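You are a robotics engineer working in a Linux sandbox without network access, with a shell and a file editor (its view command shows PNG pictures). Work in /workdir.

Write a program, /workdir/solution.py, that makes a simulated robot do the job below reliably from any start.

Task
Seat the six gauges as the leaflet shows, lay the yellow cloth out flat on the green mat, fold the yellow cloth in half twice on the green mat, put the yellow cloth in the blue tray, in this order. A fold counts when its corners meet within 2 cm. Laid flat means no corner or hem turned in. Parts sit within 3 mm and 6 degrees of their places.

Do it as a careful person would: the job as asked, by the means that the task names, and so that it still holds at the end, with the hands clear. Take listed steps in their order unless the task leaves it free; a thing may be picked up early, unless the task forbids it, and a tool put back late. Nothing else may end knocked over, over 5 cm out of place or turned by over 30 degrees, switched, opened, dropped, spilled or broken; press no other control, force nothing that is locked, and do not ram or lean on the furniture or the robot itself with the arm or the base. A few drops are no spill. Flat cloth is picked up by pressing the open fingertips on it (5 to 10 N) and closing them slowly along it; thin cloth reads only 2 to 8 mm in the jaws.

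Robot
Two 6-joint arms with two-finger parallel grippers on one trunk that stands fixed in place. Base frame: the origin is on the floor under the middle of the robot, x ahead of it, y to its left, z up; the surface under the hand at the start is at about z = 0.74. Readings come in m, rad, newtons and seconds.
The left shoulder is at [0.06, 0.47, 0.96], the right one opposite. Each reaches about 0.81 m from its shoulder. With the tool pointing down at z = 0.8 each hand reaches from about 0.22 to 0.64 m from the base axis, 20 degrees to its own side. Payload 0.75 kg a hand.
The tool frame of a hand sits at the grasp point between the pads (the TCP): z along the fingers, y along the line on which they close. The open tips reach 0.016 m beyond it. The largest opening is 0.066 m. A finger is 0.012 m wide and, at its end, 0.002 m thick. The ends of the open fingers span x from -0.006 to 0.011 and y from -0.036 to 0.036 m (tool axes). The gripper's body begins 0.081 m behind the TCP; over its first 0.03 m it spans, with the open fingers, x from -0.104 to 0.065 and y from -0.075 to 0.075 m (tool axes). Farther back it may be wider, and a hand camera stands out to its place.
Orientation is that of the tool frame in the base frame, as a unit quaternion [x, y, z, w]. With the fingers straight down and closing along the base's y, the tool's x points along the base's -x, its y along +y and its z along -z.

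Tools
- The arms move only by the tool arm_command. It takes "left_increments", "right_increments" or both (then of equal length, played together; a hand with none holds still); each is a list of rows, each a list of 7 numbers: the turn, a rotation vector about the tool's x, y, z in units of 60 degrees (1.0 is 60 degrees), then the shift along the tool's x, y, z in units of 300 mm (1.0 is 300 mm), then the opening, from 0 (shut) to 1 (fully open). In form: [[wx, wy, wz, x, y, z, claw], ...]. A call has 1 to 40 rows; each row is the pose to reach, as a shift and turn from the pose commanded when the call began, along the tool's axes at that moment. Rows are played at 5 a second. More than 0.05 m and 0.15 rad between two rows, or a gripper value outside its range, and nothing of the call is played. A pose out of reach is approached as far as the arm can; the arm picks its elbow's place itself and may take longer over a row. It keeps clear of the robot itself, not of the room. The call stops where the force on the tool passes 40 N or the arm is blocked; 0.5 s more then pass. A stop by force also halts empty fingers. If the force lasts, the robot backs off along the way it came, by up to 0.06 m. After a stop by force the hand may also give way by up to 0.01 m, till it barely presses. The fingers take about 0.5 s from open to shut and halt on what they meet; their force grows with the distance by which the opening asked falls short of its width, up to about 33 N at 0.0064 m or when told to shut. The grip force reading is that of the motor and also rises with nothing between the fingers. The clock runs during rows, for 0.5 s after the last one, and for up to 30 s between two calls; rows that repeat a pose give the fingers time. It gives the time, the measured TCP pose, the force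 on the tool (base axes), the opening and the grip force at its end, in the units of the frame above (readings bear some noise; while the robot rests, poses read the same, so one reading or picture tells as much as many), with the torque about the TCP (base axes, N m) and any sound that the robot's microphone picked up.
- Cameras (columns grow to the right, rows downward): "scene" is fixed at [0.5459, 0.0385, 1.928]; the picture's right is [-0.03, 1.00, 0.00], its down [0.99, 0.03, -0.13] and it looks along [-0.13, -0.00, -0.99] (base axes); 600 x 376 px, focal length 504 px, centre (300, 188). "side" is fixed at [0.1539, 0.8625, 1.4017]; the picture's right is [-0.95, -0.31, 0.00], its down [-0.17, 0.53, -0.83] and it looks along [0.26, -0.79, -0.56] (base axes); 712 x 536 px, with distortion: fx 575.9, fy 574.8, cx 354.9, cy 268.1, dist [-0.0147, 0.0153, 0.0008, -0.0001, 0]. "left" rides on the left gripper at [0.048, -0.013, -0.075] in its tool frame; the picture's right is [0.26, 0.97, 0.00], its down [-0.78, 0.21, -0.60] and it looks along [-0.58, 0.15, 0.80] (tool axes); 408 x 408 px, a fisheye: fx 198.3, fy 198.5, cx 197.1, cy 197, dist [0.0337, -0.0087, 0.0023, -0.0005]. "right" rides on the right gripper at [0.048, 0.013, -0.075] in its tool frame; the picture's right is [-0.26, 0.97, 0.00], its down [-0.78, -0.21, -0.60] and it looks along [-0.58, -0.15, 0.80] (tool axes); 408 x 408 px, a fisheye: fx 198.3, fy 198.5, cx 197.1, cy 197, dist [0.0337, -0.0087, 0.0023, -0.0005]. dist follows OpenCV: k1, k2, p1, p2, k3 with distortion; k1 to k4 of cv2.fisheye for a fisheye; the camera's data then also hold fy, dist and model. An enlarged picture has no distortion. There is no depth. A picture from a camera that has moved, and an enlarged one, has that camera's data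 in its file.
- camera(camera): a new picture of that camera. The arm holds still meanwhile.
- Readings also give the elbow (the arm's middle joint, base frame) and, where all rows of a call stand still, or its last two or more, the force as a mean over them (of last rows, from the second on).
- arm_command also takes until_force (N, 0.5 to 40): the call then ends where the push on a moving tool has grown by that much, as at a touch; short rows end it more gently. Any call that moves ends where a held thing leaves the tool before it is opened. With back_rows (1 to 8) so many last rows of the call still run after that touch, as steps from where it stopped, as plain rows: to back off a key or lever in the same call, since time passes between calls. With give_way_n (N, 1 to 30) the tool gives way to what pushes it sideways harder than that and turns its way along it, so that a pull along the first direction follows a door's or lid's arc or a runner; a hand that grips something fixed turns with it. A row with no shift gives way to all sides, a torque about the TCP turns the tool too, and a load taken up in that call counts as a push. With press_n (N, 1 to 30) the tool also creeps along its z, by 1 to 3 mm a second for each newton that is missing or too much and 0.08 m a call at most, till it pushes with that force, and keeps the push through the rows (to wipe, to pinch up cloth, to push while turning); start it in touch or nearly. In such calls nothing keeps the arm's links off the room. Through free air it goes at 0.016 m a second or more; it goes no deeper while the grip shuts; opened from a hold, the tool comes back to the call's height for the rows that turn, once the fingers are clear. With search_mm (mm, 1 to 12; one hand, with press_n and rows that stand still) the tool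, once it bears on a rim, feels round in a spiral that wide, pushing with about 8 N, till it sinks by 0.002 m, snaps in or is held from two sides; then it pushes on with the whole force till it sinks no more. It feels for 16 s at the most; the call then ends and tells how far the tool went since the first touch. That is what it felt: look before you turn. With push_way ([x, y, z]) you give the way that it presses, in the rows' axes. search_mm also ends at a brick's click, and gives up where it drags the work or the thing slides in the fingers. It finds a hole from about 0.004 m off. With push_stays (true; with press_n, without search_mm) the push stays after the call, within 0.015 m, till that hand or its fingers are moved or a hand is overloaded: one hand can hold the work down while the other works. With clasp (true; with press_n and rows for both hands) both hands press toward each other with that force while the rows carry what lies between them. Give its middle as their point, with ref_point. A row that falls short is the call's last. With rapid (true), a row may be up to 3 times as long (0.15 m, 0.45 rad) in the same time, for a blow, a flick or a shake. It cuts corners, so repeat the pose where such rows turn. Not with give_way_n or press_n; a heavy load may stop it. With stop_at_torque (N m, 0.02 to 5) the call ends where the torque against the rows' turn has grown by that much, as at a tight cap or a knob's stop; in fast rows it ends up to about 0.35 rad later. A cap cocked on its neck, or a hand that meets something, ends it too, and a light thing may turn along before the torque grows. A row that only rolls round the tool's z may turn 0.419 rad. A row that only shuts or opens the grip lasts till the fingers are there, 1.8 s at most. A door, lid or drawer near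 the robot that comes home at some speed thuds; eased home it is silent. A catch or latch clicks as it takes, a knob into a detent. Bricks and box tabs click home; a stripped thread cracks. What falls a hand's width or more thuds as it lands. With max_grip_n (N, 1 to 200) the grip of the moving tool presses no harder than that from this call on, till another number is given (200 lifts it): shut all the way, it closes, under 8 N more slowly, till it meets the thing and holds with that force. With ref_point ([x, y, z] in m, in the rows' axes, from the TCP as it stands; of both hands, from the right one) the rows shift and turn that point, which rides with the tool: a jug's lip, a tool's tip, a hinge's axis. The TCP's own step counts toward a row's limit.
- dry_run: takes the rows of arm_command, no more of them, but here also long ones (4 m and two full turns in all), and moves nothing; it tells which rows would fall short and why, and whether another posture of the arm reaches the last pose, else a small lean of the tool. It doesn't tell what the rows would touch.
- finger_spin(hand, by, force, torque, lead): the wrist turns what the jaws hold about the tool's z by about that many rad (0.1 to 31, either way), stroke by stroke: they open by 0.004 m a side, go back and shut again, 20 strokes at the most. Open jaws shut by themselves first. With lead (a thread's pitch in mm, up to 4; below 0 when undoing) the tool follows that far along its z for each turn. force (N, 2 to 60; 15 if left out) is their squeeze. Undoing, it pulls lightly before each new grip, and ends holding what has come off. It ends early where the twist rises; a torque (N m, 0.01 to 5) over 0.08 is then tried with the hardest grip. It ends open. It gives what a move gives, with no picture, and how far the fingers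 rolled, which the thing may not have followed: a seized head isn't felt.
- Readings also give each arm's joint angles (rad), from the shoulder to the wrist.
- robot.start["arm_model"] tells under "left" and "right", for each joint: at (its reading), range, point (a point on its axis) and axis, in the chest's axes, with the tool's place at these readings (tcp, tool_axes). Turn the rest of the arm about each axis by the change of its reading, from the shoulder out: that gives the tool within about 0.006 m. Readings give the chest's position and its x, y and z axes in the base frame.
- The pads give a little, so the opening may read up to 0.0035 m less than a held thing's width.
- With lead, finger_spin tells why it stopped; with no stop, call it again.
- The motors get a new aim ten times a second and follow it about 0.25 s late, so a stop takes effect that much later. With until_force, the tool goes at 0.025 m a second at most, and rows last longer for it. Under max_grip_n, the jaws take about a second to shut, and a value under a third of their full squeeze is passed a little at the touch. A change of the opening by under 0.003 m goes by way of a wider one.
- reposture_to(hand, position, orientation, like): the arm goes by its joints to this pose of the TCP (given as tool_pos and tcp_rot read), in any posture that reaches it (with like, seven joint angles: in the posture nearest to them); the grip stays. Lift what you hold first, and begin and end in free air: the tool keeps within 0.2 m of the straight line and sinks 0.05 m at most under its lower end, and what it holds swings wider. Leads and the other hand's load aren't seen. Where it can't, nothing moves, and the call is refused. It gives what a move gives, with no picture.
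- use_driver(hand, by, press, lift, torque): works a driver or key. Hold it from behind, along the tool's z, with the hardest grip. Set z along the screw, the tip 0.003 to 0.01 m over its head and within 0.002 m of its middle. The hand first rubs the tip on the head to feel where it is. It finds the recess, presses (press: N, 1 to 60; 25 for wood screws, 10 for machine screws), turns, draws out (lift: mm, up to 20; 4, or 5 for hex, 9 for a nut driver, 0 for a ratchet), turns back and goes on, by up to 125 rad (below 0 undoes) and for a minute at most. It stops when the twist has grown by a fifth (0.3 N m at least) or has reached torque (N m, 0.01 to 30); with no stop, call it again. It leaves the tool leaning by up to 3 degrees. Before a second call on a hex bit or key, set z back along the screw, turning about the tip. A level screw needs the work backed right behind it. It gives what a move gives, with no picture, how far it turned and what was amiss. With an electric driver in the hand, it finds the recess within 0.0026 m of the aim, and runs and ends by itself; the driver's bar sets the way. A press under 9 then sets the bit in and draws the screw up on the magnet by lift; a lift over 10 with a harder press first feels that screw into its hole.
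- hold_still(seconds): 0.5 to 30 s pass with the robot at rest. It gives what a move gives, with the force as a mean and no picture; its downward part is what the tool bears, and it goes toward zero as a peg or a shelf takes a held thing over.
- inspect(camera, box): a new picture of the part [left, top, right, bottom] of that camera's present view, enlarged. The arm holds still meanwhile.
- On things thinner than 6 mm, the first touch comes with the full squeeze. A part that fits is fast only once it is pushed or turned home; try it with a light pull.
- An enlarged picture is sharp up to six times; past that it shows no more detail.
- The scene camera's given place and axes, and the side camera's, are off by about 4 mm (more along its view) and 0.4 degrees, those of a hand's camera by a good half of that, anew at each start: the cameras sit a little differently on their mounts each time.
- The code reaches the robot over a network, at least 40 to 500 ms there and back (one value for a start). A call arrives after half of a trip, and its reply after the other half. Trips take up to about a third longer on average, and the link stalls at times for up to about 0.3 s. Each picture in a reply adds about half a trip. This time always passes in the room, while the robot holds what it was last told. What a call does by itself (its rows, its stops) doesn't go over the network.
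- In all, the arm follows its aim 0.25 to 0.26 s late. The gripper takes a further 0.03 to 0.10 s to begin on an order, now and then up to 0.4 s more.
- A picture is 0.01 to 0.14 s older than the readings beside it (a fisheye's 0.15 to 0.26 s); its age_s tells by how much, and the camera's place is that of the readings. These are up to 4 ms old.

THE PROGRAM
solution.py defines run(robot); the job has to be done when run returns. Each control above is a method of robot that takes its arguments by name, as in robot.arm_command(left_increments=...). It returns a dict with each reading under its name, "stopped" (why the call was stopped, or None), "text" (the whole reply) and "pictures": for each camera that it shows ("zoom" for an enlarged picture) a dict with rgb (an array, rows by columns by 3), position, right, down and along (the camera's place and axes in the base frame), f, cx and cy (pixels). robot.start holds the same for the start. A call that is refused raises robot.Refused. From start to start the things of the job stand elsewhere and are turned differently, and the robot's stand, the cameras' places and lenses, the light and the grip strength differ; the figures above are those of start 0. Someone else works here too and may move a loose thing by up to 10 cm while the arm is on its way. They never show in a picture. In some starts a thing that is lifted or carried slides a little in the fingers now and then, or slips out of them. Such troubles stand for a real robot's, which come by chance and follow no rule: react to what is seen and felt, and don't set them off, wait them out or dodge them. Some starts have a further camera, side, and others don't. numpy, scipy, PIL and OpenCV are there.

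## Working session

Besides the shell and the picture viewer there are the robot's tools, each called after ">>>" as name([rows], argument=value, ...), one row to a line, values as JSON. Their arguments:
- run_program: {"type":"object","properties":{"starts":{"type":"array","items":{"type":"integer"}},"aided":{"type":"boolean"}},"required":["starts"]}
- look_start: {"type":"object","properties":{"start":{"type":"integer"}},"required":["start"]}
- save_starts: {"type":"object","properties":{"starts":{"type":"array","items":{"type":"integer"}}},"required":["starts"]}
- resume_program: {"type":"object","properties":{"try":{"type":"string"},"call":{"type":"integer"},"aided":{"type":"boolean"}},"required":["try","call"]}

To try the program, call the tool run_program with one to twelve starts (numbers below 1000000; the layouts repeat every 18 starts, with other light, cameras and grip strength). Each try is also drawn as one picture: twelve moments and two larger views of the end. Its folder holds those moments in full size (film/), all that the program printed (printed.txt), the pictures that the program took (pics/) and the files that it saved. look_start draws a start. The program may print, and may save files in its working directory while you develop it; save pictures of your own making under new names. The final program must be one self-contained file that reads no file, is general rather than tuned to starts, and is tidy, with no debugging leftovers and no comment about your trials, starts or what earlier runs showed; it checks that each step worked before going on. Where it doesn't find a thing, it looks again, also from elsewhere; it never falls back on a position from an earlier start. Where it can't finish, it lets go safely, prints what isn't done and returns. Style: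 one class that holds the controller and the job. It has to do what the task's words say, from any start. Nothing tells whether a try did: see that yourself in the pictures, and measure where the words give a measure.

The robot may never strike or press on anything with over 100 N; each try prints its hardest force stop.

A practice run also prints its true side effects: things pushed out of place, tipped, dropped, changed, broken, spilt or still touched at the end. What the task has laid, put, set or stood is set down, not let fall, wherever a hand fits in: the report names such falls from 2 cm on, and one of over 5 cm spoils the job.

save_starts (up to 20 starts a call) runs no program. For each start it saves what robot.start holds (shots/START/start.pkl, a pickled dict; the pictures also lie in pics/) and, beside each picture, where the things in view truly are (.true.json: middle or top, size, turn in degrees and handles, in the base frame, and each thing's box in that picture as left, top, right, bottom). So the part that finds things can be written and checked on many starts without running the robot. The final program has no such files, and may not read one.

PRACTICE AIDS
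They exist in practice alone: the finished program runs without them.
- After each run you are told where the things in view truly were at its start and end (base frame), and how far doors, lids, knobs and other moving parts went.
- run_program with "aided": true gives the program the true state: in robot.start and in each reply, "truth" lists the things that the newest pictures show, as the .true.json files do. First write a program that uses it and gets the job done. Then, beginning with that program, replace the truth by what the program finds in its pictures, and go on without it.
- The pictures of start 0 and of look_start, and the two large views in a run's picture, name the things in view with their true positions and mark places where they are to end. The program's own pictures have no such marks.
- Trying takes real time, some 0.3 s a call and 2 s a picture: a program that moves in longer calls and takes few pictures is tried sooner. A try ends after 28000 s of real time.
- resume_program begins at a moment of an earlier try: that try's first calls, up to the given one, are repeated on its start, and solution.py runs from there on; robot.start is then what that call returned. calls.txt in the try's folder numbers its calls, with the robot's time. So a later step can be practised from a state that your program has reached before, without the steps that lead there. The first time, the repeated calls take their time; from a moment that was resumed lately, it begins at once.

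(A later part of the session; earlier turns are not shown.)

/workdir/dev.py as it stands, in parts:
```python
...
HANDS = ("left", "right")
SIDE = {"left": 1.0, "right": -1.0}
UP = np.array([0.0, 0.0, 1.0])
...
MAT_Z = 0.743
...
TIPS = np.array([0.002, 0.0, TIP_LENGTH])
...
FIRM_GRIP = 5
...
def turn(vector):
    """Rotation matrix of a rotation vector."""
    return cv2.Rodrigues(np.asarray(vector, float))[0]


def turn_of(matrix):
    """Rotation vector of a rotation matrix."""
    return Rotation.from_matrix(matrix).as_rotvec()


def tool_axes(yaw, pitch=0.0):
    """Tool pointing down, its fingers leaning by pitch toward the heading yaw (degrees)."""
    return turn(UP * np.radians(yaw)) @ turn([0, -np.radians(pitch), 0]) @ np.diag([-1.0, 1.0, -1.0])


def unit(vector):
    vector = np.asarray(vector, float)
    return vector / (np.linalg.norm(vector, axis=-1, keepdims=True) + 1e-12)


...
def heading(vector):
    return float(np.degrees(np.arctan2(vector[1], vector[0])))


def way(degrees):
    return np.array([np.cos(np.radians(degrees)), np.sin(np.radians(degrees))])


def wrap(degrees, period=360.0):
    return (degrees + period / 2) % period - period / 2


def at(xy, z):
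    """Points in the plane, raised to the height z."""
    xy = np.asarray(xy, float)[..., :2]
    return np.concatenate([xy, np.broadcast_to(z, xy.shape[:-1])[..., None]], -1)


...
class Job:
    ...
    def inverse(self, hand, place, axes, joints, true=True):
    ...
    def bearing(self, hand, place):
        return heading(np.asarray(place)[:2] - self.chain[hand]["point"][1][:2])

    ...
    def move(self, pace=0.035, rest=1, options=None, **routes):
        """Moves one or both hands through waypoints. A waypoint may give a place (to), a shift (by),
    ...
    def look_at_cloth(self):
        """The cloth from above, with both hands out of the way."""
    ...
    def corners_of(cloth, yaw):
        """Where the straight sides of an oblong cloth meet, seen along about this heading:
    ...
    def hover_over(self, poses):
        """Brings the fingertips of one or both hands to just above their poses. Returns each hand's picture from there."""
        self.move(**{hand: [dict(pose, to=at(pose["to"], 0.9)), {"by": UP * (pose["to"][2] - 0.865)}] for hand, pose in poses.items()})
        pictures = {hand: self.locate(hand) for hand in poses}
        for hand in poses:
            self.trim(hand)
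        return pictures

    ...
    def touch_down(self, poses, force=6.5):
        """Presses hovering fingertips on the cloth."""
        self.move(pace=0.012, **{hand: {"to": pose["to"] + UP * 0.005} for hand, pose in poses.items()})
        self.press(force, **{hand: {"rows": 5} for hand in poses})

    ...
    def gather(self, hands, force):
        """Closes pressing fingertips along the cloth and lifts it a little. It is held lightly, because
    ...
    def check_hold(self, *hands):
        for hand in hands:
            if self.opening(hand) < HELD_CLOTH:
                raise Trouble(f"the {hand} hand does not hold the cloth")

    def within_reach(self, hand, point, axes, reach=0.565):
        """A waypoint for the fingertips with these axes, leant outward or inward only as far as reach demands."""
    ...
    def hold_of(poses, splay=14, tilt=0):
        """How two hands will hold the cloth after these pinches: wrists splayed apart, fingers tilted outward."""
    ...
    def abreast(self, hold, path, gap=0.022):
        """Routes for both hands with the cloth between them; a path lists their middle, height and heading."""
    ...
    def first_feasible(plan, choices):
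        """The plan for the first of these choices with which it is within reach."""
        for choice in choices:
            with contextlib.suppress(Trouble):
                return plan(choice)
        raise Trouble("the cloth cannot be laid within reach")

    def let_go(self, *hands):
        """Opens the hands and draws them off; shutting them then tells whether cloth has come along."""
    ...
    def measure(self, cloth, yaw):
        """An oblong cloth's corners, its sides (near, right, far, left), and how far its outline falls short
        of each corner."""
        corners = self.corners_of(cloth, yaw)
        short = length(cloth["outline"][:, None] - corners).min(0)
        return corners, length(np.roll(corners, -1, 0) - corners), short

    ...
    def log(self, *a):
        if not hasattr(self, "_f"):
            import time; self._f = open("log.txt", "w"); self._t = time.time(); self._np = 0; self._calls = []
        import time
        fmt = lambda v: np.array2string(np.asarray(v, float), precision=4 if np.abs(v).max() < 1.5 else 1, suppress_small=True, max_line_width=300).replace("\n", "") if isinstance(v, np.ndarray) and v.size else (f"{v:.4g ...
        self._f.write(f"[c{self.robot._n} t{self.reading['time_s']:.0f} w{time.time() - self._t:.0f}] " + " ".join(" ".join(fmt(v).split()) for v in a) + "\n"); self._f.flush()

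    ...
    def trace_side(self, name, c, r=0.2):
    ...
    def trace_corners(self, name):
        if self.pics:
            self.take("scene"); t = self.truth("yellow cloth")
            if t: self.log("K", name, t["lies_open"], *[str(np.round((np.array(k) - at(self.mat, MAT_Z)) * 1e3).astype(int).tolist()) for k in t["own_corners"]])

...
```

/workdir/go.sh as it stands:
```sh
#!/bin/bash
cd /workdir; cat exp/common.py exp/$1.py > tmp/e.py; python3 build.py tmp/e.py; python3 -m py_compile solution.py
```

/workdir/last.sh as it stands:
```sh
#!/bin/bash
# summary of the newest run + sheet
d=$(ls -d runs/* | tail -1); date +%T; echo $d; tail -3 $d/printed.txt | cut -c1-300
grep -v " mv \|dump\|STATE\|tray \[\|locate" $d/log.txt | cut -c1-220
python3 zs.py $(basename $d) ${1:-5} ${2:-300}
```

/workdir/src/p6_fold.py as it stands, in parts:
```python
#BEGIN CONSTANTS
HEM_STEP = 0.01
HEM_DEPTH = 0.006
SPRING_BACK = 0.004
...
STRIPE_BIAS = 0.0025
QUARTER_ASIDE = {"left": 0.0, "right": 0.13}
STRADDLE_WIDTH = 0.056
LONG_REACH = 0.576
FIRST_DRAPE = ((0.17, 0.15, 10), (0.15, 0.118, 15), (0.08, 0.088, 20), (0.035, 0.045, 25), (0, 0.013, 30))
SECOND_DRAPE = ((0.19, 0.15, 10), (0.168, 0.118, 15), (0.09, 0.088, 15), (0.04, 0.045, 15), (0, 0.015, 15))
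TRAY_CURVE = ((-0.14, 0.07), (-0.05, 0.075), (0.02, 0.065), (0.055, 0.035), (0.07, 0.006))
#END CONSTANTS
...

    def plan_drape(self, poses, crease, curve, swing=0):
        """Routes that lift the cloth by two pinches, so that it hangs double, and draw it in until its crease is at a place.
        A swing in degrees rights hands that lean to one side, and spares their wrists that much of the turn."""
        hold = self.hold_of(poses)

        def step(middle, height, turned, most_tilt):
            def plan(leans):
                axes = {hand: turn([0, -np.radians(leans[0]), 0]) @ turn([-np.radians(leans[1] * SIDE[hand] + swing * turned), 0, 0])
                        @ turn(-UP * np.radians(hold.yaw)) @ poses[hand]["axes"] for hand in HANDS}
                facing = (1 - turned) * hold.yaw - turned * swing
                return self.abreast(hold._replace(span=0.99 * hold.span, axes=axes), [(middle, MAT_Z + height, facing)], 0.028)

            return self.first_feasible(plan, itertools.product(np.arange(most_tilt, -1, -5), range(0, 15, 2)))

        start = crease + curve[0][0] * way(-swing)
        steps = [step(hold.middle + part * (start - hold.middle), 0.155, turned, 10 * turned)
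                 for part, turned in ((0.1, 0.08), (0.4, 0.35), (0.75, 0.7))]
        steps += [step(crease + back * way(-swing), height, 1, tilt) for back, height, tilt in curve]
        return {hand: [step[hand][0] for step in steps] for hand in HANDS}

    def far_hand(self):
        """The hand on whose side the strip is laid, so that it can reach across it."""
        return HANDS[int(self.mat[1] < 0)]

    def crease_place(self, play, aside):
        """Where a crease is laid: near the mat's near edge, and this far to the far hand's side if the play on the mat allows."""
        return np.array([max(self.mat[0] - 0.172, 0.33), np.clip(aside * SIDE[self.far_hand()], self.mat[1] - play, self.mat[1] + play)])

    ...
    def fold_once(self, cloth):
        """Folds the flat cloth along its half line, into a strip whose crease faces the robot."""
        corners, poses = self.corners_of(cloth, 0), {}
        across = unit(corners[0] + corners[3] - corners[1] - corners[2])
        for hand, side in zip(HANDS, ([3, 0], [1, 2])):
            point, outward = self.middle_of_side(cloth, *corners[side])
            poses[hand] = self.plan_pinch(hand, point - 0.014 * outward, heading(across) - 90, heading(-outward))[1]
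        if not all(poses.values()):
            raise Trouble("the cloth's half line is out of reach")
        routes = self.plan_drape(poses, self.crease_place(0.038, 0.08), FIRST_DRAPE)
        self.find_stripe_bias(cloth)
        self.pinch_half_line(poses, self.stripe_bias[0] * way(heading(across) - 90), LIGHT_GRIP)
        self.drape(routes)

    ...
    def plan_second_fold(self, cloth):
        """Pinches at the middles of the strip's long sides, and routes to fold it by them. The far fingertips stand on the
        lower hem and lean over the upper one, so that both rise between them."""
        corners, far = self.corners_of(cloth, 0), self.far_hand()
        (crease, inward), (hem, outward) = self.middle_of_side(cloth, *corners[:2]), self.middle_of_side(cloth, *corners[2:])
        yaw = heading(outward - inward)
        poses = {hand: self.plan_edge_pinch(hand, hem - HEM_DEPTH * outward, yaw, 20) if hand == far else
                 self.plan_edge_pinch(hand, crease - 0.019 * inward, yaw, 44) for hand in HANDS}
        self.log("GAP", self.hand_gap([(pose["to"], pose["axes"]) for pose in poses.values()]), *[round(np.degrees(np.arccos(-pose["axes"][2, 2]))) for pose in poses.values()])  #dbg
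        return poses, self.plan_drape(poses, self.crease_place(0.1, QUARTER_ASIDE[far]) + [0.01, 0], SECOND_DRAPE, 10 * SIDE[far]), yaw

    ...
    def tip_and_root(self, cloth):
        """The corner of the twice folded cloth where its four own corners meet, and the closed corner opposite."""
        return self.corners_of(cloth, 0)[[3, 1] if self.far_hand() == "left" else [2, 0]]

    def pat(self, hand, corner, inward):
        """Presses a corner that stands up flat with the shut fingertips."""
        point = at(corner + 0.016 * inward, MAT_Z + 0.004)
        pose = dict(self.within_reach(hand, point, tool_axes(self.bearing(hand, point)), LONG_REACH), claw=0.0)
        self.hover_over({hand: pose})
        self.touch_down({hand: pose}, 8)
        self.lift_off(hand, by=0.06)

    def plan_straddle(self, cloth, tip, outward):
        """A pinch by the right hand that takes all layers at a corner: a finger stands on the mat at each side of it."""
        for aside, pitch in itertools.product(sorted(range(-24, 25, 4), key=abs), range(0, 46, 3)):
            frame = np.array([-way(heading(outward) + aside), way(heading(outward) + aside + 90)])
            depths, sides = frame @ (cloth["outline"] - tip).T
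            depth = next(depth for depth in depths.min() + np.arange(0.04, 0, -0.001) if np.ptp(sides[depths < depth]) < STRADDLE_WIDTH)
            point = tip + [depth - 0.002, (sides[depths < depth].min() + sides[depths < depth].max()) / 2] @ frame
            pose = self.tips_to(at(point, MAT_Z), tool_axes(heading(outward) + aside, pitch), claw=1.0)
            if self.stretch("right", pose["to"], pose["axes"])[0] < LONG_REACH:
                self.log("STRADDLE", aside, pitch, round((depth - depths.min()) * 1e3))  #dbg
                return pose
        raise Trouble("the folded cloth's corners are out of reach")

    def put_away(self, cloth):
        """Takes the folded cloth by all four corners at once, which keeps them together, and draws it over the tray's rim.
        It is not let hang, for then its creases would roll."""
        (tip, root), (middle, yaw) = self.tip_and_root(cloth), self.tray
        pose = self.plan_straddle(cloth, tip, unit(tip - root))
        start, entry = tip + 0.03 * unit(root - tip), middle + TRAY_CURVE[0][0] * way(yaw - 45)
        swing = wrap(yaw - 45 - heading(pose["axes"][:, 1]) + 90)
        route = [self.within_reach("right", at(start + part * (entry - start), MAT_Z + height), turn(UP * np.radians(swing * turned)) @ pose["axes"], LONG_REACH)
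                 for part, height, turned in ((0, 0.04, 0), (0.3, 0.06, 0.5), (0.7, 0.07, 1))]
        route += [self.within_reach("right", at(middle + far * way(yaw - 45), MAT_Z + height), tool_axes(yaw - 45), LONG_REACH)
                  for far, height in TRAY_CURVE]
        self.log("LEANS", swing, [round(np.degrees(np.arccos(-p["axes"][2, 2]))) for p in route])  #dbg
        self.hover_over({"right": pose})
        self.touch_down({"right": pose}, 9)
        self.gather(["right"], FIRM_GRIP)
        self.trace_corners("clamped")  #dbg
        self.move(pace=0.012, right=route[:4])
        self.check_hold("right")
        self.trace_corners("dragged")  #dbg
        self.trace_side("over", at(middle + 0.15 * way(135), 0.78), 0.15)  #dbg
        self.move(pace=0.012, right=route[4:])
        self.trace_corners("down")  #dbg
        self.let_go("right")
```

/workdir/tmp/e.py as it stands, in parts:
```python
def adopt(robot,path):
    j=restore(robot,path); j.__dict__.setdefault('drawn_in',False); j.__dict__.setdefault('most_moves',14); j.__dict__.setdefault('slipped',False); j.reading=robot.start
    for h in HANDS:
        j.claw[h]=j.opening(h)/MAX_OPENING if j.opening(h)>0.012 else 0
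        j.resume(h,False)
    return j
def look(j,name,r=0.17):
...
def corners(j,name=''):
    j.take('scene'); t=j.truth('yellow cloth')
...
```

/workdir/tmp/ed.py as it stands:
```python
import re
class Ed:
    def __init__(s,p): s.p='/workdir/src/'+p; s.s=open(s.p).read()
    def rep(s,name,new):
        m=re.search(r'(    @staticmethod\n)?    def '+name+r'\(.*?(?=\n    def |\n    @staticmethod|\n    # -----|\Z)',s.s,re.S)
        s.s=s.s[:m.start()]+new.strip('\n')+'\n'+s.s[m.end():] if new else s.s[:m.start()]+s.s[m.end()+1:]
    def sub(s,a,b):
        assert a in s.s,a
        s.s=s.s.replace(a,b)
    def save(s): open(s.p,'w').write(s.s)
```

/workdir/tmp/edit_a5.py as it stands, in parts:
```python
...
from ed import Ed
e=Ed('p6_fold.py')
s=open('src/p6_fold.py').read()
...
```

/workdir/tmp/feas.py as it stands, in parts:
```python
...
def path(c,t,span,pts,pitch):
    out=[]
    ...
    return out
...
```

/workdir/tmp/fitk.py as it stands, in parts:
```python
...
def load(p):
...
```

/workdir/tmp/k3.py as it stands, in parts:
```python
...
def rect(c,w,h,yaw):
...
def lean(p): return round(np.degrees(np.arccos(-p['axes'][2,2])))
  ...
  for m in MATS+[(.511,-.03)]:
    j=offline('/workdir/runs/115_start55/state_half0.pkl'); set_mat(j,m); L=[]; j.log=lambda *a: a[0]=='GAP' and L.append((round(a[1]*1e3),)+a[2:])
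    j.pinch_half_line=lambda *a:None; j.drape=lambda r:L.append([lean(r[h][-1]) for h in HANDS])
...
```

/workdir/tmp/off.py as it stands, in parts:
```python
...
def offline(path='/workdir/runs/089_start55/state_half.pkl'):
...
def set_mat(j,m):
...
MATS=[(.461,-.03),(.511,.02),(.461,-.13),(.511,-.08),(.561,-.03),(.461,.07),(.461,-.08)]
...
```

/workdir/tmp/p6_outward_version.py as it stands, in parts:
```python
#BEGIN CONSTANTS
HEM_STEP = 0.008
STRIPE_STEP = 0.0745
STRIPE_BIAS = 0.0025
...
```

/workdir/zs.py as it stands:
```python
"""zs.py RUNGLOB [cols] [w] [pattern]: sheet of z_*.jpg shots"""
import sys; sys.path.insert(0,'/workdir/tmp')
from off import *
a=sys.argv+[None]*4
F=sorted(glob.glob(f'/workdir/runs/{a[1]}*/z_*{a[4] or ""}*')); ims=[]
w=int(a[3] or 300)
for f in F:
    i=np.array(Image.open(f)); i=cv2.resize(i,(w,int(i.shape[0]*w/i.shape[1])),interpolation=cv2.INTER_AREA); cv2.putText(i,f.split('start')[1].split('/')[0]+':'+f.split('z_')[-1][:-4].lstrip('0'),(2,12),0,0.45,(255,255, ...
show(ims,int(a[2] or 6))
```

>>> resume_program(try="126_start55", call=400, aided=true)

```text
start 55: the program ran to its end; ended at 758 s after 49 calls; force stops 0; side effects: none; picture: runs/130_start55/film.png
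truly, at the start (base frame, m): green plug gauge middle [0.341, 0.231, 0.778], turned -74.0 degrees; orange plug gauge middle [0.33, 0.326, 0.778], turned -102.0 degrees; blue plug gauge middle [0.43, 0.564, 0.778], turned 67.0 degrees; black plug gauge middle [0.47, 0.445, 0.778], turned -1.0 degrees; small ring gauge middle [0.372, 0.417, 0.748], turned -155.0 degrees; large ring gauge middle [0.526, 0.507, 0.75], turned 5.0 degrees; yellow cloth middle [0.414, -0.378, 0.759], its own corners [[0.354, -0.329, 0.765], [0.393, -0.428, 0.742], [0.354, -0.422, 0.741], [0.449, -0.274, 0.741]], 19% lying open; green mat top [0.511, 0.02, 0.743], turned 90.0 degrees; cloth tray top [0.636, -0.315, 0.744], turned -90.0 degrees; gauge stand middle [0.586, 0.355, 0.762], turned -90.0 degrees; blue tray middle [0.636, -0.315, 0.755], turned -90.0 degrees
truly, at the end (base frame, m): green plug gauge middle [0.614, 0.43, 0.792], turned 6.0 degrees; orange plug gauge middle [0.615, 0.382, 0.792], turned -141.0 degrees; blue plug gauge middle [0.616, 0.331, 0.792], turned 80.0 degrees; black plug gauge middle [0.617, 0.279, 0.792], turned -47.0 degrees; small ring gauge middle [0.56, 0.4, 0.778], turned -152.0 degrees; large ring gauge middle [0.561, 0.308, 0.78], turned -27.0 degrees; yellow cloth middle [0.604, -0.287, 0.758], its own corners [[0.683, -0.383, 0.749], [0.663, -0.366, 0.758], [0.694, -0.364, 0.75], [0.571, -0.135, 0.744]], 26% lying open; green mat top [0.511, 0.02, 0.743], turned 90.0 degrees; cloth tray top [0.632, -0.323, 0.744], turned -91.0 degrees
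```

```bash
cd /workdir; ./last.sh 7 270 | grep -v " stripe "
```

```text
10:19:30
runs/130_start55
[c2 t686 w1] CLOTH p area 0.2469 rect [151.5 154. ] -8 mid [-0.0998 -0.0457]
[c2 t686 w1] TRUE 0.26 0.773 gaps [14. 22. 19. 28. 16. 20.] z [19. 14. 2. 1.]
[c4 t686 w2] K patted 0.26 [-22, 0, 19] [-32, -9, 14] [-19, 13, 2] [-23, -7, 1]
[c4 t686 w2] STRADDLE 0 21 23
[c4 t686 w2] LEANS -81.92 [21, 21, 21, 0, 1, 10, 14, 16]
[c13 t703 w36] PINCH r3.6mm/6N
[c15 t703 w38] K clamped 0.23 [-15, -6, 65] [-32, -16, 44] [-11, 2, 46] [-19, -6, 35]
[c17 t710 w58] K dragged 0.24 [34, -248, 97] [18, -231, 81] [39, -249, 71] [-41, -7, 1]
[c20 t715 w77] K down 0.25 [173, -397, 31] [162, -378, 14] [184, -395, 8] [59, -154, 2]
[c27 t726 w98] CLOTH t area 0.2171 rect [133. 260.3] 8 mid [ 0.0995 -0.2893]
[c27 t726 w98] TRUE 0.26 0.807 gaps [ 25. 18. 271. 26. 250. 267.] z [26. 16. 11. 1.]
[c29 t726 w99] K tray 0.26 [170, -407, 26] [153, -392, 16] [177, -400, 11] [63, -159, 1]
[c29 t726 w99] [0.1849 0.1923 0.2951 0.0212] [0.003 0.0091 0.0372 0.0111]
[c37 t742 w117] CLOTH tp area 0.2206 rect [132.5 260.3] 9 mid [ 0.1011 -0.2909]
[c37 t742 w117] TRUE 0.26 0.807 gaps [ 27. 22. 272. 32. 249. 259.] z [ 7. 15. 5. 1.]
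[c39 t742 w119] K traypat 0.26 [173, -409, 7] [154, -392, 15] [184, -390, 5] [64, -160, 1]
[c47 t757 w137] CLOTH tp area 0.2209 rect [132.8 259.4] 10 mid [ 0.1017 -0.2908]
[c47 t757 w137] TRUE 0.26 0.806 gaps [ 28. 22. 272. 32. 249. 260.] z [ 6. 15. 7. 1.]
[c49 t757 w139] K traypat 0.26 [175, -408, 6] [155, -391, 15] [186, -389, 7] [63, -160, 1]
```

View /workdir/tmp/sheet.png

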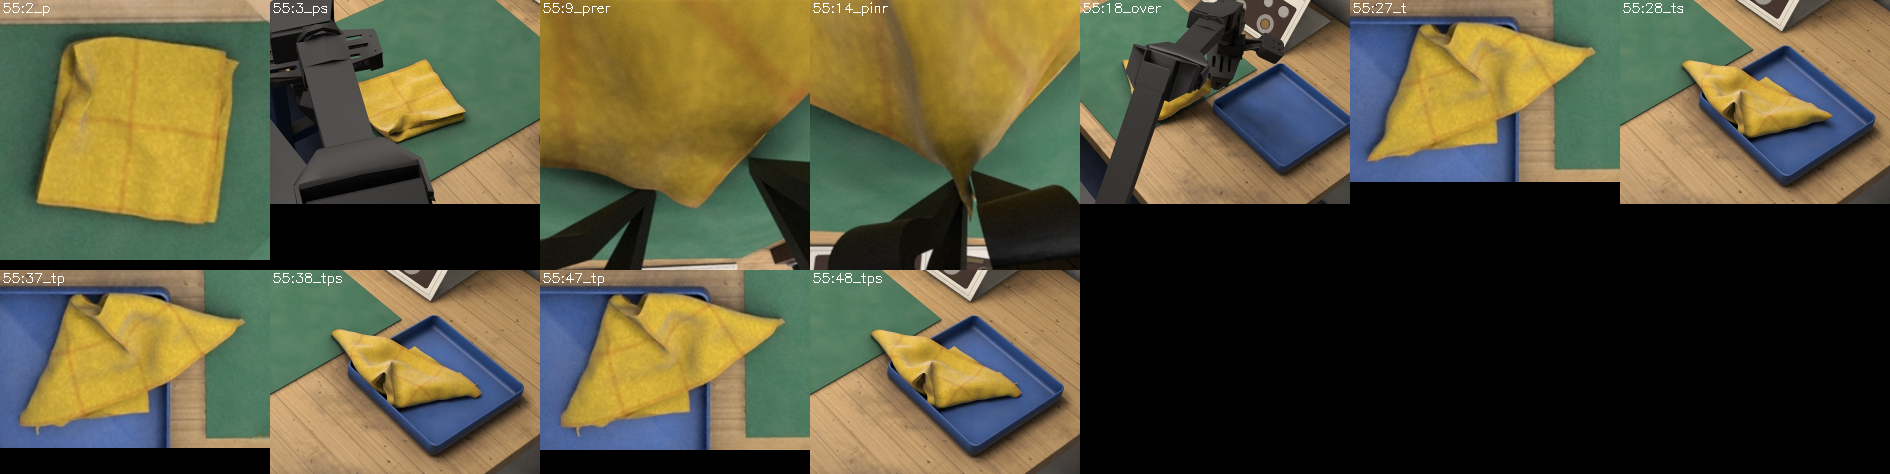

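```bash
cd /workdir; cat > exp/e62.py <<'EOF'
def run(robot):
    import json
    v=json.load(open('/workdir/tmp/variant.json'))
    j=adopt(robot,'/workdir/runs/'+v['state']); j.pics=True
    c=j.look_at_cloth(); corners(j,'q')
    tip,root=j.tip_and_root(c); middle,yaw=j.tray
    pose=j.plan_straddle(c,root,unit(root-tip))
    y0=heading(pose['axes'][:,1])-90; phi=yaw+v['phi']; y1=yaw+v['yaw']
    W=lambda p,h,y:j.within_reach('right',at(p,MAT_Z+h),tool_axes(y),LONG_REACH)
    T=lambda s:middle+s*way(phi)
    a=[W(root+p*(tip-root),h,y0) for p,h in v['lift']]+[W(T(v['curve'][0][0]),v['lift'][-1][1],y1)]
    b=[W(T(s),h,y1) for s,h in v['curve']]
    j.log('leans',y0,[round(np.degrees(np.arccos(-p['axes'][2,2]))) for p in [pose]+a+b])
    N={'right':pose}; j.hover_over(N); j.touch_down(N,9); j.gather(N,v['force']); j.trace_corners('clamped')
    j.move(pace=0.02,rest=4,right=a); j.check_hold('right'); j.trace_side('over',at(T(v['curve'][0][0]),0.85),0.15); j.trace_corners('hanging')
    j.move(pace=0.013,right=b); j.trace_corners('down'); j.let_go('right')
    c=look(j,'t',0.12); corners(j,'tray'); j.log(*j.measure(c,0)[1:])
EOF
cat > tmp/edit1.py <<'EOF'
import sys,re; sys.path.insert(0,'tmp')
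from ed import Ed
e=Ed('p6_fold.py')
e.sub("tool_axes(heading(outward) + aside, pitch), claw=1.0)","tool_axes(wrap(heading(outward), 180) + aside, pitch), claw=1.0)")
e.save()
EOF
python3 tmp/edit1.py
echo '{"state":"124_start55/state_quarter.pkl","phi":-45,"yaw":-45,"force":5,"lift":[[0.25,0.07],[0.5,0.15],[0.85,0.235]],"curve":[[-0.2,0.2],[-0.12,0.165],[-0.04,0.125],[0.03,0.07],[0.072,0.012]]}' > tmp/variant.json; ./go.sh e62
```

```text
(no output)
```

>>> resume_program(try="124_start55", call=389, aided=true)

```text
start 55: the program ran to its end; ended at 710 s after 27 calls; force stops 0; side effects: none; picture: runs/131_start55/film.png
truly, at the start (base frame, m): green plug gauge middle [0.341, 0.231, 0.778], turned -74.0 degrees; orange plug gauge middle [0.33, 0.326, 0.778], turned -102.0 degrees; blue plug gauge middle [0.43, 0.564, 0.778], turned 67.0 degrees; black plug gauge middle [0.47, 0.445, 0.778], turned -1.0 degrees; small ring gauge middle [0.372, 0.417, 0.748], turned -155.0 degrees; large ring gauge middle [0.526, 0.507, 0.75], turned 5.0 degrees; yellow cloth middle [0.414, -0.378, 0.759], its own corners [[0.354, -0.329, 0.765], [0.393, -0.428, 0.742], [0.354, -0.422, 0.741], [0.449, -0.274, 0.741]], 19% lying open; green mat top [0.511, 0.02, 0.743], turned 90.0 degrees; cloth tray top [0.636, -0.315, 0.744], turned -90.0 degrees; gauge stand middle [0.586, 0.355, 0.762], turned -90.0 degrees; blue tray middle [0.636, -0.315, 0.755], turned -90.0 degrees
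truly, at the end (base frame, m): green plug gauge middle [0.614, 0.43, 0.792], turned 6.0 degrees; orange plug gauge middle [0.615, 0.382, 0.792], turned -141.0 degrees; blue plug gauge middle [0.616, 0.331, 0.792], turned 80.0 degrees; black plug gauge middle [0.617, 0.279, 0.792], turned -47.0 degrees; small ring gauge middle [0.56, 0.4, 0.778], turned -152.0 degrees; large ring gauge middle [0.561, 0.308, 0.78], turned -27.0 degrees; yellow cloth middle [0.669, -0.365, 0.76], its own corners [[0.639, -0.398, 0.745], [0.619, -0.343, 0.745], [0.589, -0.317, 0.745], [0.626, -0.269, 0.749]], 21% lying open; green mat top [0.511, 0.02, 0.743], turned 90.0 degrees; cloth tray top [0.636, -0.315, 0.744], turned -90.0 degrees
```

```bash
cd /workdir; ./last.sh 7 270 | grep -v " stripe "
```

```text
10:22:35
runs/131_start55
[c3 t666 w1] K q 0.26 [-17, 77, 20] [-22, 77, 17] [-15, 86, 2] [-19, 75, 1]
[c3 t666 w1] STRADDLE 0 0 22
[c3 t666 w1] leans 35.1 [0, 5, 21, 46, 1, 0, 0, 5, 11, 17]
[c11 t682 w29] PINCH r4.6mm/5N
[c13 t682 w31] K clamped 0.21 [-18, 70, 19] [-21, 69, 16] [-17, 77, 3] [-20, 73, 1]
[c16 t690 w50] K hanging 0.12 [15, -265, 117] [15, -259, 111] [9, -239, 89] [17, -196, 86]
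[c18 t697 w70] K down 0.2 [140, -417, 2] [119, -362, 2] [86, -339, 2] [118, -287, 6]
[c25 t709 w90] CLOTH t area 0.1959 rect [148.2 151.4] 2 mid [ 0.1631 -0.3695]
[c25 t709 w90] TRUE 0.21 0.796 gaps [ 59. 95. 130. 40. 74. 61.] z [2. 2. 2. 6.]
[c27 t709 w91] K tray 0.21 [131, -423, 2] [111, -368, 2] [81, -342, 2] [118, -294, 6]
[c27 t709 w91] [0.1683 0.1329 0.1065 0.1645] [0.0464 0.0036 0.0189 0.0019]
```

View /workdir/tmp/sheet.png

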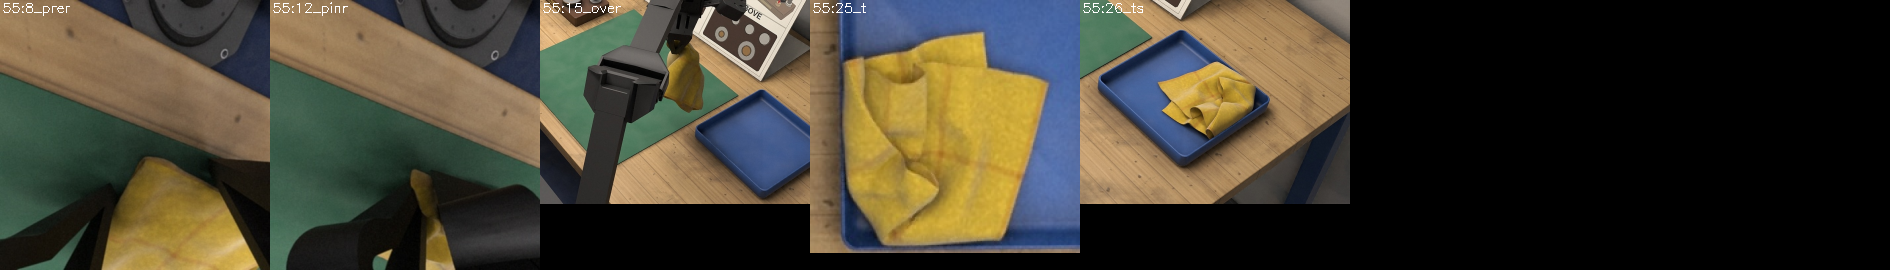

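```bash
cd /workdir; cat > exp/e63.py <<'EOF'
def run(robot):
    import json
    v=json.load(open('/workdir/tmp/variant.json'))
    j=adopt(robot,'/workdir/runs/'+v['state']); j.pics=True
    c=j.look_at_cloth(); corners(j,'q')
    k=j.corners_of(c,0); middle,yaw=j.tray; corner,back=k[v['k']],k[(v['k']+2)%4]
    globals()['STRADDLE_WIDTH']=v['width']
    pose=j.plan_straddle(c,corner,unit(corner-back))
    y0=heading(pose['axes'][:,1])-90; y1=y0+wrap(yaw+v['phi']-heading(corner-back))
    W=lambda p,h,y:j.within_reach('right',at(p,MAT_Z+h),tool_axes(y),LONG_REACH)
    T=lambda s:middle+s*way(yaw+v['phi'])
    p0=(pose['to']+pose['axes']@TIPS)[:2]
    a=[W(p0+np.array([dx,dy]),h,y0+t) for dx,dy,h,t in v.get('via',[])]+[W(T(s),h,y1) for s,h in v['curve'][:1]]
    b=[W(T(s),h,y1) for s,h in v['curve'][1:]]
    j.log('leans',y0,y1,[round(np.degrees(np.arccos(-p['axes'][2,2]))) for p in [pose]+a+b])
    N={'right':pose}; j.hover_over(N); j.touch_down(N,9); j.gather(N,v['force']); j.trace_corners('clamped')
    j.move(pace=0.012,right=a); j.check_hold('right'); j.trace_side('over',at(T(-0.24),0.76),0.15); j.trace_corners('dragged')
    j.move(pace=0.012,right=b[:2]); j.trace_side('over',at(T(-0.08),0.76),0.15); j.trace_corners('rim')
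    j.move(pace=0.012,right=b[2:]); j.trace_corners('down'); j.let_go('right')
    c=look(j,'t',0.12); corners(j,'tray'); j.log(*j.measure(c,0)[1:])
EOF
echo '{"state":"126_start55/state_quarter.pkl","k":2,"phi":-45,"width":0.046,"force":5,"curve":[[-0.2,0.018],[-0.165,0.043],[0.0,0.043],[0.05,0.04],[0.088,0.008]]}' > tmp/variant.json; ./go.sh e63
```

```text
(no output)
```

>>> resume_program(try="126_start55", call=400, aided=true)

```text
start 55: the program ran to its end; ended at 727 s after 31 calls; force stops 1, the hardest at 40 N; side effects: none; picture: runs/132_start55/film.png
truly, at the start (base frame, m): green plug gauge middle [0.341, 0.231, 0.778], turned -74.0 degrees; orange plug gauge middle [0.33, 0.326, 0.778], turned -102.0 degrees; blue plug gauge middle [0.43, 0.564, 0.778], turned 67.0 degrees; black plug gauge middle [0.47, 0.445, 0.778], turned -1.0 degrees; small ring gauge middle [0.372, 0.417, 0.748], turned -155.0 degrees; large ring gauge middle [0.526, 0.507, 0.75], turned 5.0 degrees; yellow cloth middle [0.414, -0.378, 0.759], its own corners [[0.354, -0.329, 0.765], [0.393, -0.428, 0.742], [0.354, -0.422, 0.741], [0.449, -0.274, 0.741]], 19% lying open; green mat top [0.511, 0.02, 0.743], turned 90.0 degrees; cloth tray top [0.636, -0.315, 0.744], turned -90.0 degrees; gauge stand middle [0.586, 0.355, 0.762], turned -90.0 degrees; blue tray middle [0.636, -0.315, 0.755], turned -90.0 degrees
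truly, at the end (base frame, m): green plug gauge middle [0.614, 0.43, 0.792], turned 6.0 degrees; orange plug gauge middle [0.615, 0.382, 0.792], turned -141.0 degrees; blue plug gauge middle [0.616, 0.331, 0.792], turned 80.0 degrees; black plug gauge middle [0.617, 0.279, 0.792], turned -47.0 degrees; small ring gauge middle [0.56, 0.4, 0.778], turned -152.0 degrees; large ring gauge middle [0.561, 0.308, 0.78], turned -27.0 degrees; yellow cloth middle [0.636, -0.316, 0.751], its own corners [[0.699, -0.25, 0.761], [0.696, -0.267, 0.756], [0.707, -0.244, 0.746], [0.702, -0.259, 0.745]], 26% lying open; green mat top [0.511, 0.02, 0.743], turned 90.0 degrees; cloth tray top [0.636, -0.315, 0.744], turned -90.0 degrees
```

```bash
cd /workdir; ./last.sh 7 270 | grep -v " stripe "
```

```text
10:26:12
runs/132_start55
[c3 t686 w1] K q 0.26 [-22, 0, 19] [-32, -9, 14] [-19, 13, 2] [-23, -7, 1]
[c3 t686 w1] STRADDLE 0 0 23
[c3 t686 w1] leans -53.08 -45 [0, 0, 0, 7, 14, 19]
[c12 t704 w36] PINCH r4.0mm/6N
[c14 t704 w38] K clamped 0.22 [-21, -5, 13] [-31, -16, 13] [-16, -3, 1] [-24, -18, 1]
[c17 t706 w50] K dragged 0.23 [12, -80, 14] [2, -92, 13] [16, -76, 1] [9, -91, 1]
[c20 t712 w71] K rim 0.22 [132, -218, 39] [126, -234, 38] [138, -216, 23] [132, -230, 27]
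[c22 t715 w85] K down 0.24 [194, -279, 18] [190, -296, 13] [202, -276, 2] [195, -291, 2]
[c29 t726 w108] CLOTH t area 0.2305 rect [151.4 151.9] 1 mid [ 0.1275 -0.3309]
[c29 t726 w108] TRUE 0.26 0.781 gaps [18. 18. 19. 27. 15. 16.] z [18. 13. 3. 2.]
[c31 t726 w110] K tray 0.26 [191, -275, 18] [188, -292, 13] [199, -269, 3] [194, -284, 2]
[c31 t726 w110] [0.1358 0.14 0.1442 0.153 ] [0.0111 0.0036 0.0002 0.0037]
```

View /workdir/tmp/sheet.png

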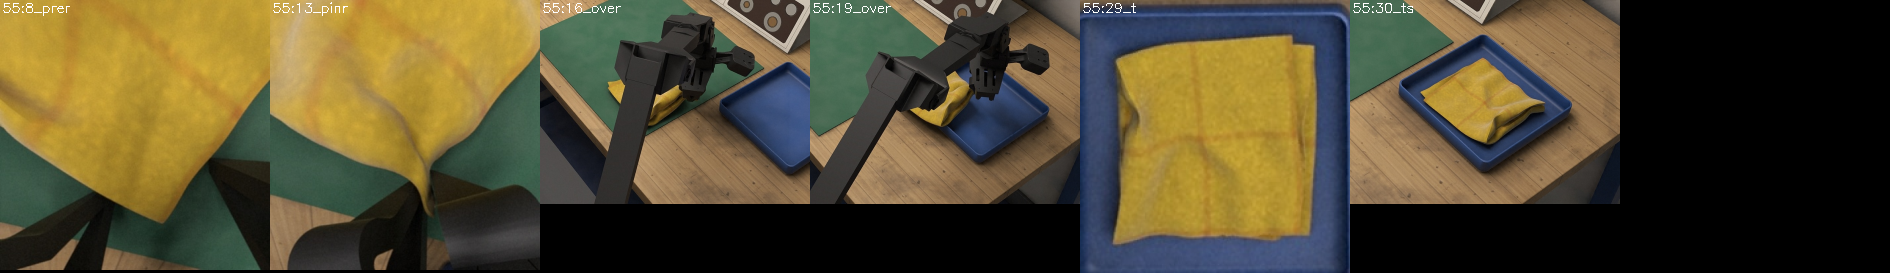

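```bash
cd /workdir; grep -i "stop" runs/132_start55/log.txt | cut -c1-300; cat > tmp/edit1.py <<'EOF'
import sys,re; sys.path.insert(0,'tmp')
from ed import Ed
e=Ed('p6_fold.py')
e.sub("TRAY_CURVE = ((-0.14, 0.07), (-0.05, 0.075), (0.02, 0.065), (0.055, 0.035), (0.07, 0.006))","TRAY_CURVE = ((-0.2, 0.018), (-0.165, 0.043), (0.05, 0.042), (0.09, 0.008))")
e.sub('QUARTER_ASIDE = {"left": 0.0, "right": 0.13}\nSTRADDLE_WIDTH = 0.056\n','QUARTER_PLACES = {"left": (0.01, 0.0, -12), "right": (0.035, -0.11, 35)}\nSTRADDLE_WIDTH = 0.046\n')
e.sub("HEM_STEP = 0.01\n","HEM_STEP = 0.008\n")
e.rep('plan_drape','''    def plan_drape(self, poses, crease, curve, facing=0, righting=0):
        """Routes that lift the cloth by two pinches, so that it hangs double, turn it to a facing, and draw it in until
        its crease is at a place. Hands that lean to one side are righted by so many degrees on the way."""
        hold = self.hold_of(poses)

        def step(middle, height, turned, most_tilt):
            def plan(leans):
                axes = {hand: turn([0, -np.radians(leans[0]), 0]) @ turn([-np.radians(leans[1] * SIDE[hand] + righting * turned), 0, 0])
                        @ turn(-UP * np.radians(hold.yaw)) @ poses[hand]["axes"] for hand in HANDS}
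                path = [(middle, MAT_Z + height, hold.yaw + turned * (facing - hold.yaw))]
                return self.abreast(hold._replace(span=0.99 * hold.span, axes=axes), path, 0.028)

            return self.first_feasible(plan, itertools.product(np.arange(most_tilt, -1, -5), range(0, 15, 2)))

        start = crease + curve[0][0] * way(facing)
        steps = [step(hold.middle + part * (start - hold.middle), 0.155, turned, curve[0][2] * turned)
                 for part, turned in ((0.1, 0.08), (0.4, 0.35), (0.75, 0.7))]
        steps += [step(crease + back * way(facing), height, 1, tilt) for back, height, tilt in curve]
        return {hand: [step[hand][0] for step in steps] for hand in HANDS}
''')
e.rep('crease_place','''    def crease_place(self, y, play):
        """Where a crease is laid: near the mat's near edge, and as near to y as this much play on the mat allows."""
        return np.array([max(self.mat[0] - 0.172, 0.33), np.clip(y, self.mat[1] - play, self.mat[1] + play)])
''')
e.sub("self.crease_place(0.038, 0.08)","self.crease_place(0.08 * SIDE[self.far_hand()], 0.038)")
e.sub("        return poses, self.plan_drape(poses, self.crease_place(0.1, QUARTER_ASIDE[far]) + [0.01, 0], SECOND_DRAPE, 10 * SIDE[far]), yaw",
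"""        ahead, y, facing = QUARTER_PLACES[far]
        return poses, self.plan_drape(poses, self.crease_place(y, 0.1) + [ahead, 0], SECOND_DRAPE, facing, 10 * SIDE[far]), yaw""")
e.sub("SECOND_DRAPE = ((0.19, 0.15, 10), (0.168, 0.118, 15),","SECOND_DRAPE = ((0.185, 0.15, 20), (0.163, 0.118, 20),")
e.rep('tip_and_root','''    def quarter_corners(self, cloth):
        """The twice folded cloth's tip, where its four own corners meet, and the corner after it clockwise, nearer the tray;
        each with its outward direction."""
        far = self.far_hand()
        corners = self.corners_of(cloth, QUARTER_PLACES[far][2])
        return [(corners[index], unit(corners[index] - corners[index - 2])) for index in ((3, 2) if far == "left" else (2, 1))]
''')
e.sub("def pat(self, hand, corner, inward):","def pat(self, hand, corner, outward):")
e.sub("at(corner + 0.016 * inward, MAT_Z + 0.004)","at(corner - 0.016 * outward, MAT_Z + 0.004)")
e.sub("tool_axes(wrap(heading(outward), 180) + aside, pitch), claw=1.0)","tool_axes(self.bearing(\"right\", tip) + wrap(heading(outward) - self.bearing(\"right\", tip), 180) + aside, pitch), claw=1.0)")
e.rep('put_away','''    def put_away(self, cloth):
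        """Takes all layers at a closed corner, and slides the folded cloth over the rim into the tray.
        It is kept low and flat, for if it hung, its creases would roll."""
        (corner, outward), (middle, yaw) = self.quarter_corners(cloth)[1], self.tray
        pose = self.plan_straddle(cloth, corner, outward)
        start, entry = corner - 0.02 * outward, middle + TRAY_CURVE[0][0] * way(yaw - 45)
        path = [(start + part * (entry - start), TRAY_CURVE[0][1], part) for part in (0.35, 0.7)]
        path += [(middle + far * way(yaw - 45), height, 1) for far, height in TRAY_CURVE]
        swing = UP * np.radians(wrap(yaw - 45 - heading(outward)))
        route = [self.within_reach("right", at(point, MAT_Z + height), turn(swing * turned) @ pose["axes"], LONG_REACH) for point, height, turned in path]
        self.log("LEANS", np.degrees(swing[2]), heading(pose["axes"][:, 1]) - 90, [round(np.degrees(np.arccos(-p["axes"][2, 2]))) for p in route])  #dbg
        self.hover_over({"right": pose})
        self.touch_down({"right": pose})
        self.gather(["right"], FIRM_GRIP)
        self.trace_corners("clamped")  #dbg
        self.move(pace=0.012, right=route[:3])
        self.check_hold("right")
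        self.trace_corners("dragged")  #dbg
        self.move(pace=0.012, right=route[3:])
        self.let_go("right")
''')
e.save()
EOF
python3 tmp/edit1.py; python3 build.py; cat > tmp/k5.py <<'EOF'
import sys; sys.path.insert(0,'/workdir/tmp')
from k3 import *
def rolls(j,h,route):
    q=j.joints[h]; out=[]
    for a,b in zip(route[:1]+route,route):
        for t in np.linspace(0,1,5):
            for _ in range(2): q=j.inverse(h,a['to']+t*(b['to']-a['to']),a['axes']@turn(t*turn_of(a['axes'].T@b['axes'])),q)
        out.append(q)
    out=np.array(out); return np.round([out[:,5].min(),out[:,5].max(),abs(out[:,3]).max()],1).tolist()
for m in MATS+[(.511,-.03)]:
    j=offline('/workdir/runs/115_start55/state_half0.pkl'); set_mat(j,m); L=[]; j.log=lambda *a: a[0] in('STRADDLE','LEANS') and L.append([round(x) if np.isscalar(x) else x for x in a[1:]])
    for n in 'touch_down gather check_hold let_go trace_side trace_corners lift_off'.split(): setattr(j,n,lambda *a,**k:None)
    R=[]; j.move=lambda **k:R.extend(k['right']); j.hover_over=lambda p:R.extend(p.values())
    try:
        far=j.far_hand()
        c=rect(j.crease_place(0.08*SIDE[far],0.038)+[0.075-0.015,0],.15,.3,0)
        poses,r,yaw=j.plan_second_fold(c); L.append([[lean(p) for p in r[h]] for h in HANDS]); L.append([rolls(j,h,[poses[h]]+r[h]) for h in HANDS])
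        ahead,y,f=QUARTER_PLACES[far]
        q=rect(j.crease_place(y,0.1)+[ahead,0]+0.07*way(f)-0.01*SIDE[far]*way(f+90),.152,.155,f)
        L.append('on mat %.0f'%(1e3*(np.array([.19,.2])-np.abs(q['outline']-j.mat[:2])).min()))
        j.pat(far,*j.quarter_corners(q)[0]); R.clear()
        j.put_away(q); L.append(rolls(j,'right',R))
    except Trouble as t: L.append(str(t))
    print(m,*L)
EOF
python3 tmp/k5.py
```

```text
[c9 t698 w13] mv 8 r:[0.457,-0.09,0.76] e[-2.1,1.1,-4.1] F[2,2,0] w43.6 g0.5 {'max_grip_n': 200} stopped in row 2 (right hand): the force on the tool passed its limit at 40 N (the readings are from after the stop); the commanded pose is now the measured one
(0.461, -0.03) [[43, 41, 39, 39, 39, 37, 37, 37], [19, 20, 25, 29, 22, 18, 18, 18]] [[0.2, 1.8, 0.8], [1.1, 2.2, 0.4]] on mat 40 [0, 0, 22] [55, 80, [0, 0, 0, 0, 0, 4]] [-2.2, -0.6, 0.0]
(0.511, 0.02) [[19, 23, 31, 37, 31, 18, 15, 15], [43, 43, 39, 39, 38, 32, 28, 22]] [[1.1, 2.6, 0.4], [-1.1, 1.9, 0.9]] on mat 4 [0, 0, 22] [12, -237, [0, 0, 0, 0, 13, 19]] [-2.2, -1.3, 0.0]
(0.461, -0.13) [[43, 40, 38, 37, 37, 36, 36, 36], [19, 18, 24, 29, 22, 18, 18, 18]] [[-0.0, 1.7, 0.8], [1.1, 2.2, 0.4]] on mat 25 [0, 0, 22] [55, 80, [0, 0, 0, 0, 0, 5]] [-2.4, -0.6, 0.0]
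(0.511, -0.08) [[43, 41, 39, 39, 39, 37, 37, 37], [19, 20, 26, 31, 24, 18, 18, 18]] [[0.1, 1.8, 0.8], [1.0, 2.2, 0.4]] on mat -1 [0, 0, 22] [55, 80, [0, 0, 0, 0, 10, 18]] [-2.3, -0.6, 0.0]
(0.561, -0.03) [[49, 45, 39, 39, 39, 37, 37, 37], [23, 28, 37, 41, 33, 18, 18, 18]] [[-0.0, 1.7, 0.8], [1.0, 2.0, 0.3]] on mat -1 [0, 0, 22] the right hand cannot reach [ 0.75 -0.43  0.75]
(0.461, 0.07) [[19, 21, 29, 35, 30, 18, 15, 15], [43, 41, 39, 39, 37, 31, 26, 22]] [[1.1, 2.6, 0.4], [-1.1, 1.8, 0.9]] on mat 14 [0, 0, 22] [12, -237, [0, 0, 0, 0, 4, 9]] [-2.1, -1.3, 0.0]
(0.461, -0.08) [[43, 41, 39, 39, 39, 37, 37, 37], [19, 19, 24, 29, 22, 18, 18, 18]] [[0.2, 1.8, 0.8], [1.1, 2.2, 0.4]] on mat 40 [0, 0, 22] [55, 80, [0, 0, 0, 0, 0, 4]] [-2.3, -0.6, 0.0]
(0.511, -0.03) [[43, 41, 39, 39, 39, 37, 37, 37], [19, 21, 27, 31, 24, 18, 18, 18]] [[0.1, 1.8, 0.8], [1.0, 2.2, 0.4]] on mat -1 [0, 0, 22] [55, 80, [0, 0, 0, 0, 11, 18]] [-2.2, -0.6, 0.0]
```

```bash
cd /workdir; cat > tmp/edit1.py <<'EOF'
import sys,re; sys.path.insert(0,'tmp')
from ed import Ed
e=Ed('p6_fold.py')
e.sub("tool_axes(self.bearing(\"right\", tip) + wrap(heading(outward) - self.bearing(\"right\", tip), 180) + aside, pitch), claw=1.0)","tool_axes(heading(outward) + aside, pitch), claw=1.0)")
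e.sub("itertools.product(sorted(range(-24, 25, 4), key=abs), range(0, 46, 3))","itertools.product(sorted(range(-24, 25, 4), key=abs), sorted(range(-36, 37, 3), key=abs))")
e.sub('{"left": (0.01, 0.0, -12), "right": (0.035, -0.11, 35)}','{"left": (0.014, -0.005, -12), "right": (0.041, -0.11, 35)}')
e.save()
EOF
python3 tmp/edit1.py; python3 build.py; python3 tmp/k5.py | cut -d']' -f1,6- | cut -c1-14,50-220; sed -n '/def find_tray/,/def cloth_mask/p' src/p5_cloth.py
```

```text
(0.461, -0.03) on mat 46 [0, 0, 22] [55, -100, [0, 0, 0, 0, 0, 5]] [0.9, 2.5, 0.0]
(0.511, 0.02) on mat 8 [0, 0, 22] [12, -57, [0, 0, 0, 0, 14, 20]] [1.0, 1.8, 0.0]
(0.461, -0.13) on mat 25 [0, 0, 22] [55, -100, [0, 0, 0, 0, 0, 6]] [0.7, 2.5, 0.0]
(0.511, -0.08) on mat 5 [0, 0, 22] [55, -100, [0, 0, 0, 0, 11, 18]] [0.8, 2.5, 0.0]
(0.561, -0.03) on mat 5 [0, 0, 22] the right hand cannot reach [ 0.75 -0.43  0.75]
(0.461, 0.07) on mat 9 [0, 0, 22] [12, -57, [0, 0, 0, 0, 4, 9]] [1.1, 1.8, 0.0]
(0.461, -0.08) on mat 46 [0, 0, 22] [55, -100, [0, 0, 0, 0, 0, 5]] [0.8, 2.5, 0.0]
(0.511, -0.03) on mat 5 [0, 0, 22] [55, -100, [0, 0, 0, 0, 12, 19]] [0.9, 2.5, 0.0]
    def find_tray(self, picture):
        """Finds the blue tray, and lists all that stands around the mat as upright posts."""
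        points = self.plane(self.mat + [-0.16, -0.62], (200, 220), TRAY_TOP, 0.002)
        red, yellow, light = self.tints(self.mosaic([picture], points))
        labels, count = ndimage.label(cv2.morphologyEx(((yellow < -0.25) & (red < -0.15)).astype(np.uint8), cv2.MORPH_OPEN, disc(1)))
        boxes = [cv2.minAreaRect(points[labels == label][:, :2].astype(np.float32)) for label in range(1, count + 1)]
        boxes = [box for box in boxes if np.abs(np.array(box[1]) - TRAY_SIDE).max() < 0.025]
        if not boxes:
            raise Trouble("the blue tray is not in view")
        self.tray = np.array(boxes[0][0]), wrap(boxes[0][2], 90)
        rim = [self.tray[0] + TRAY_SIDE * (way(angle) / 2 + slide * way(angle + 90))
               for angle in self.tray[1] + np.arange(0, 360, 90) for slide in np.linspace(-0.5, 0.5, 20)]
        self.around = np.vstack([self.posts(), [(*point, 0.003, TRAY_TOP) for point in rim]])
        self.log("tray", *self.tray, boxes[0][1])  #dbg

    def cloth_mask(self, image, points):
```

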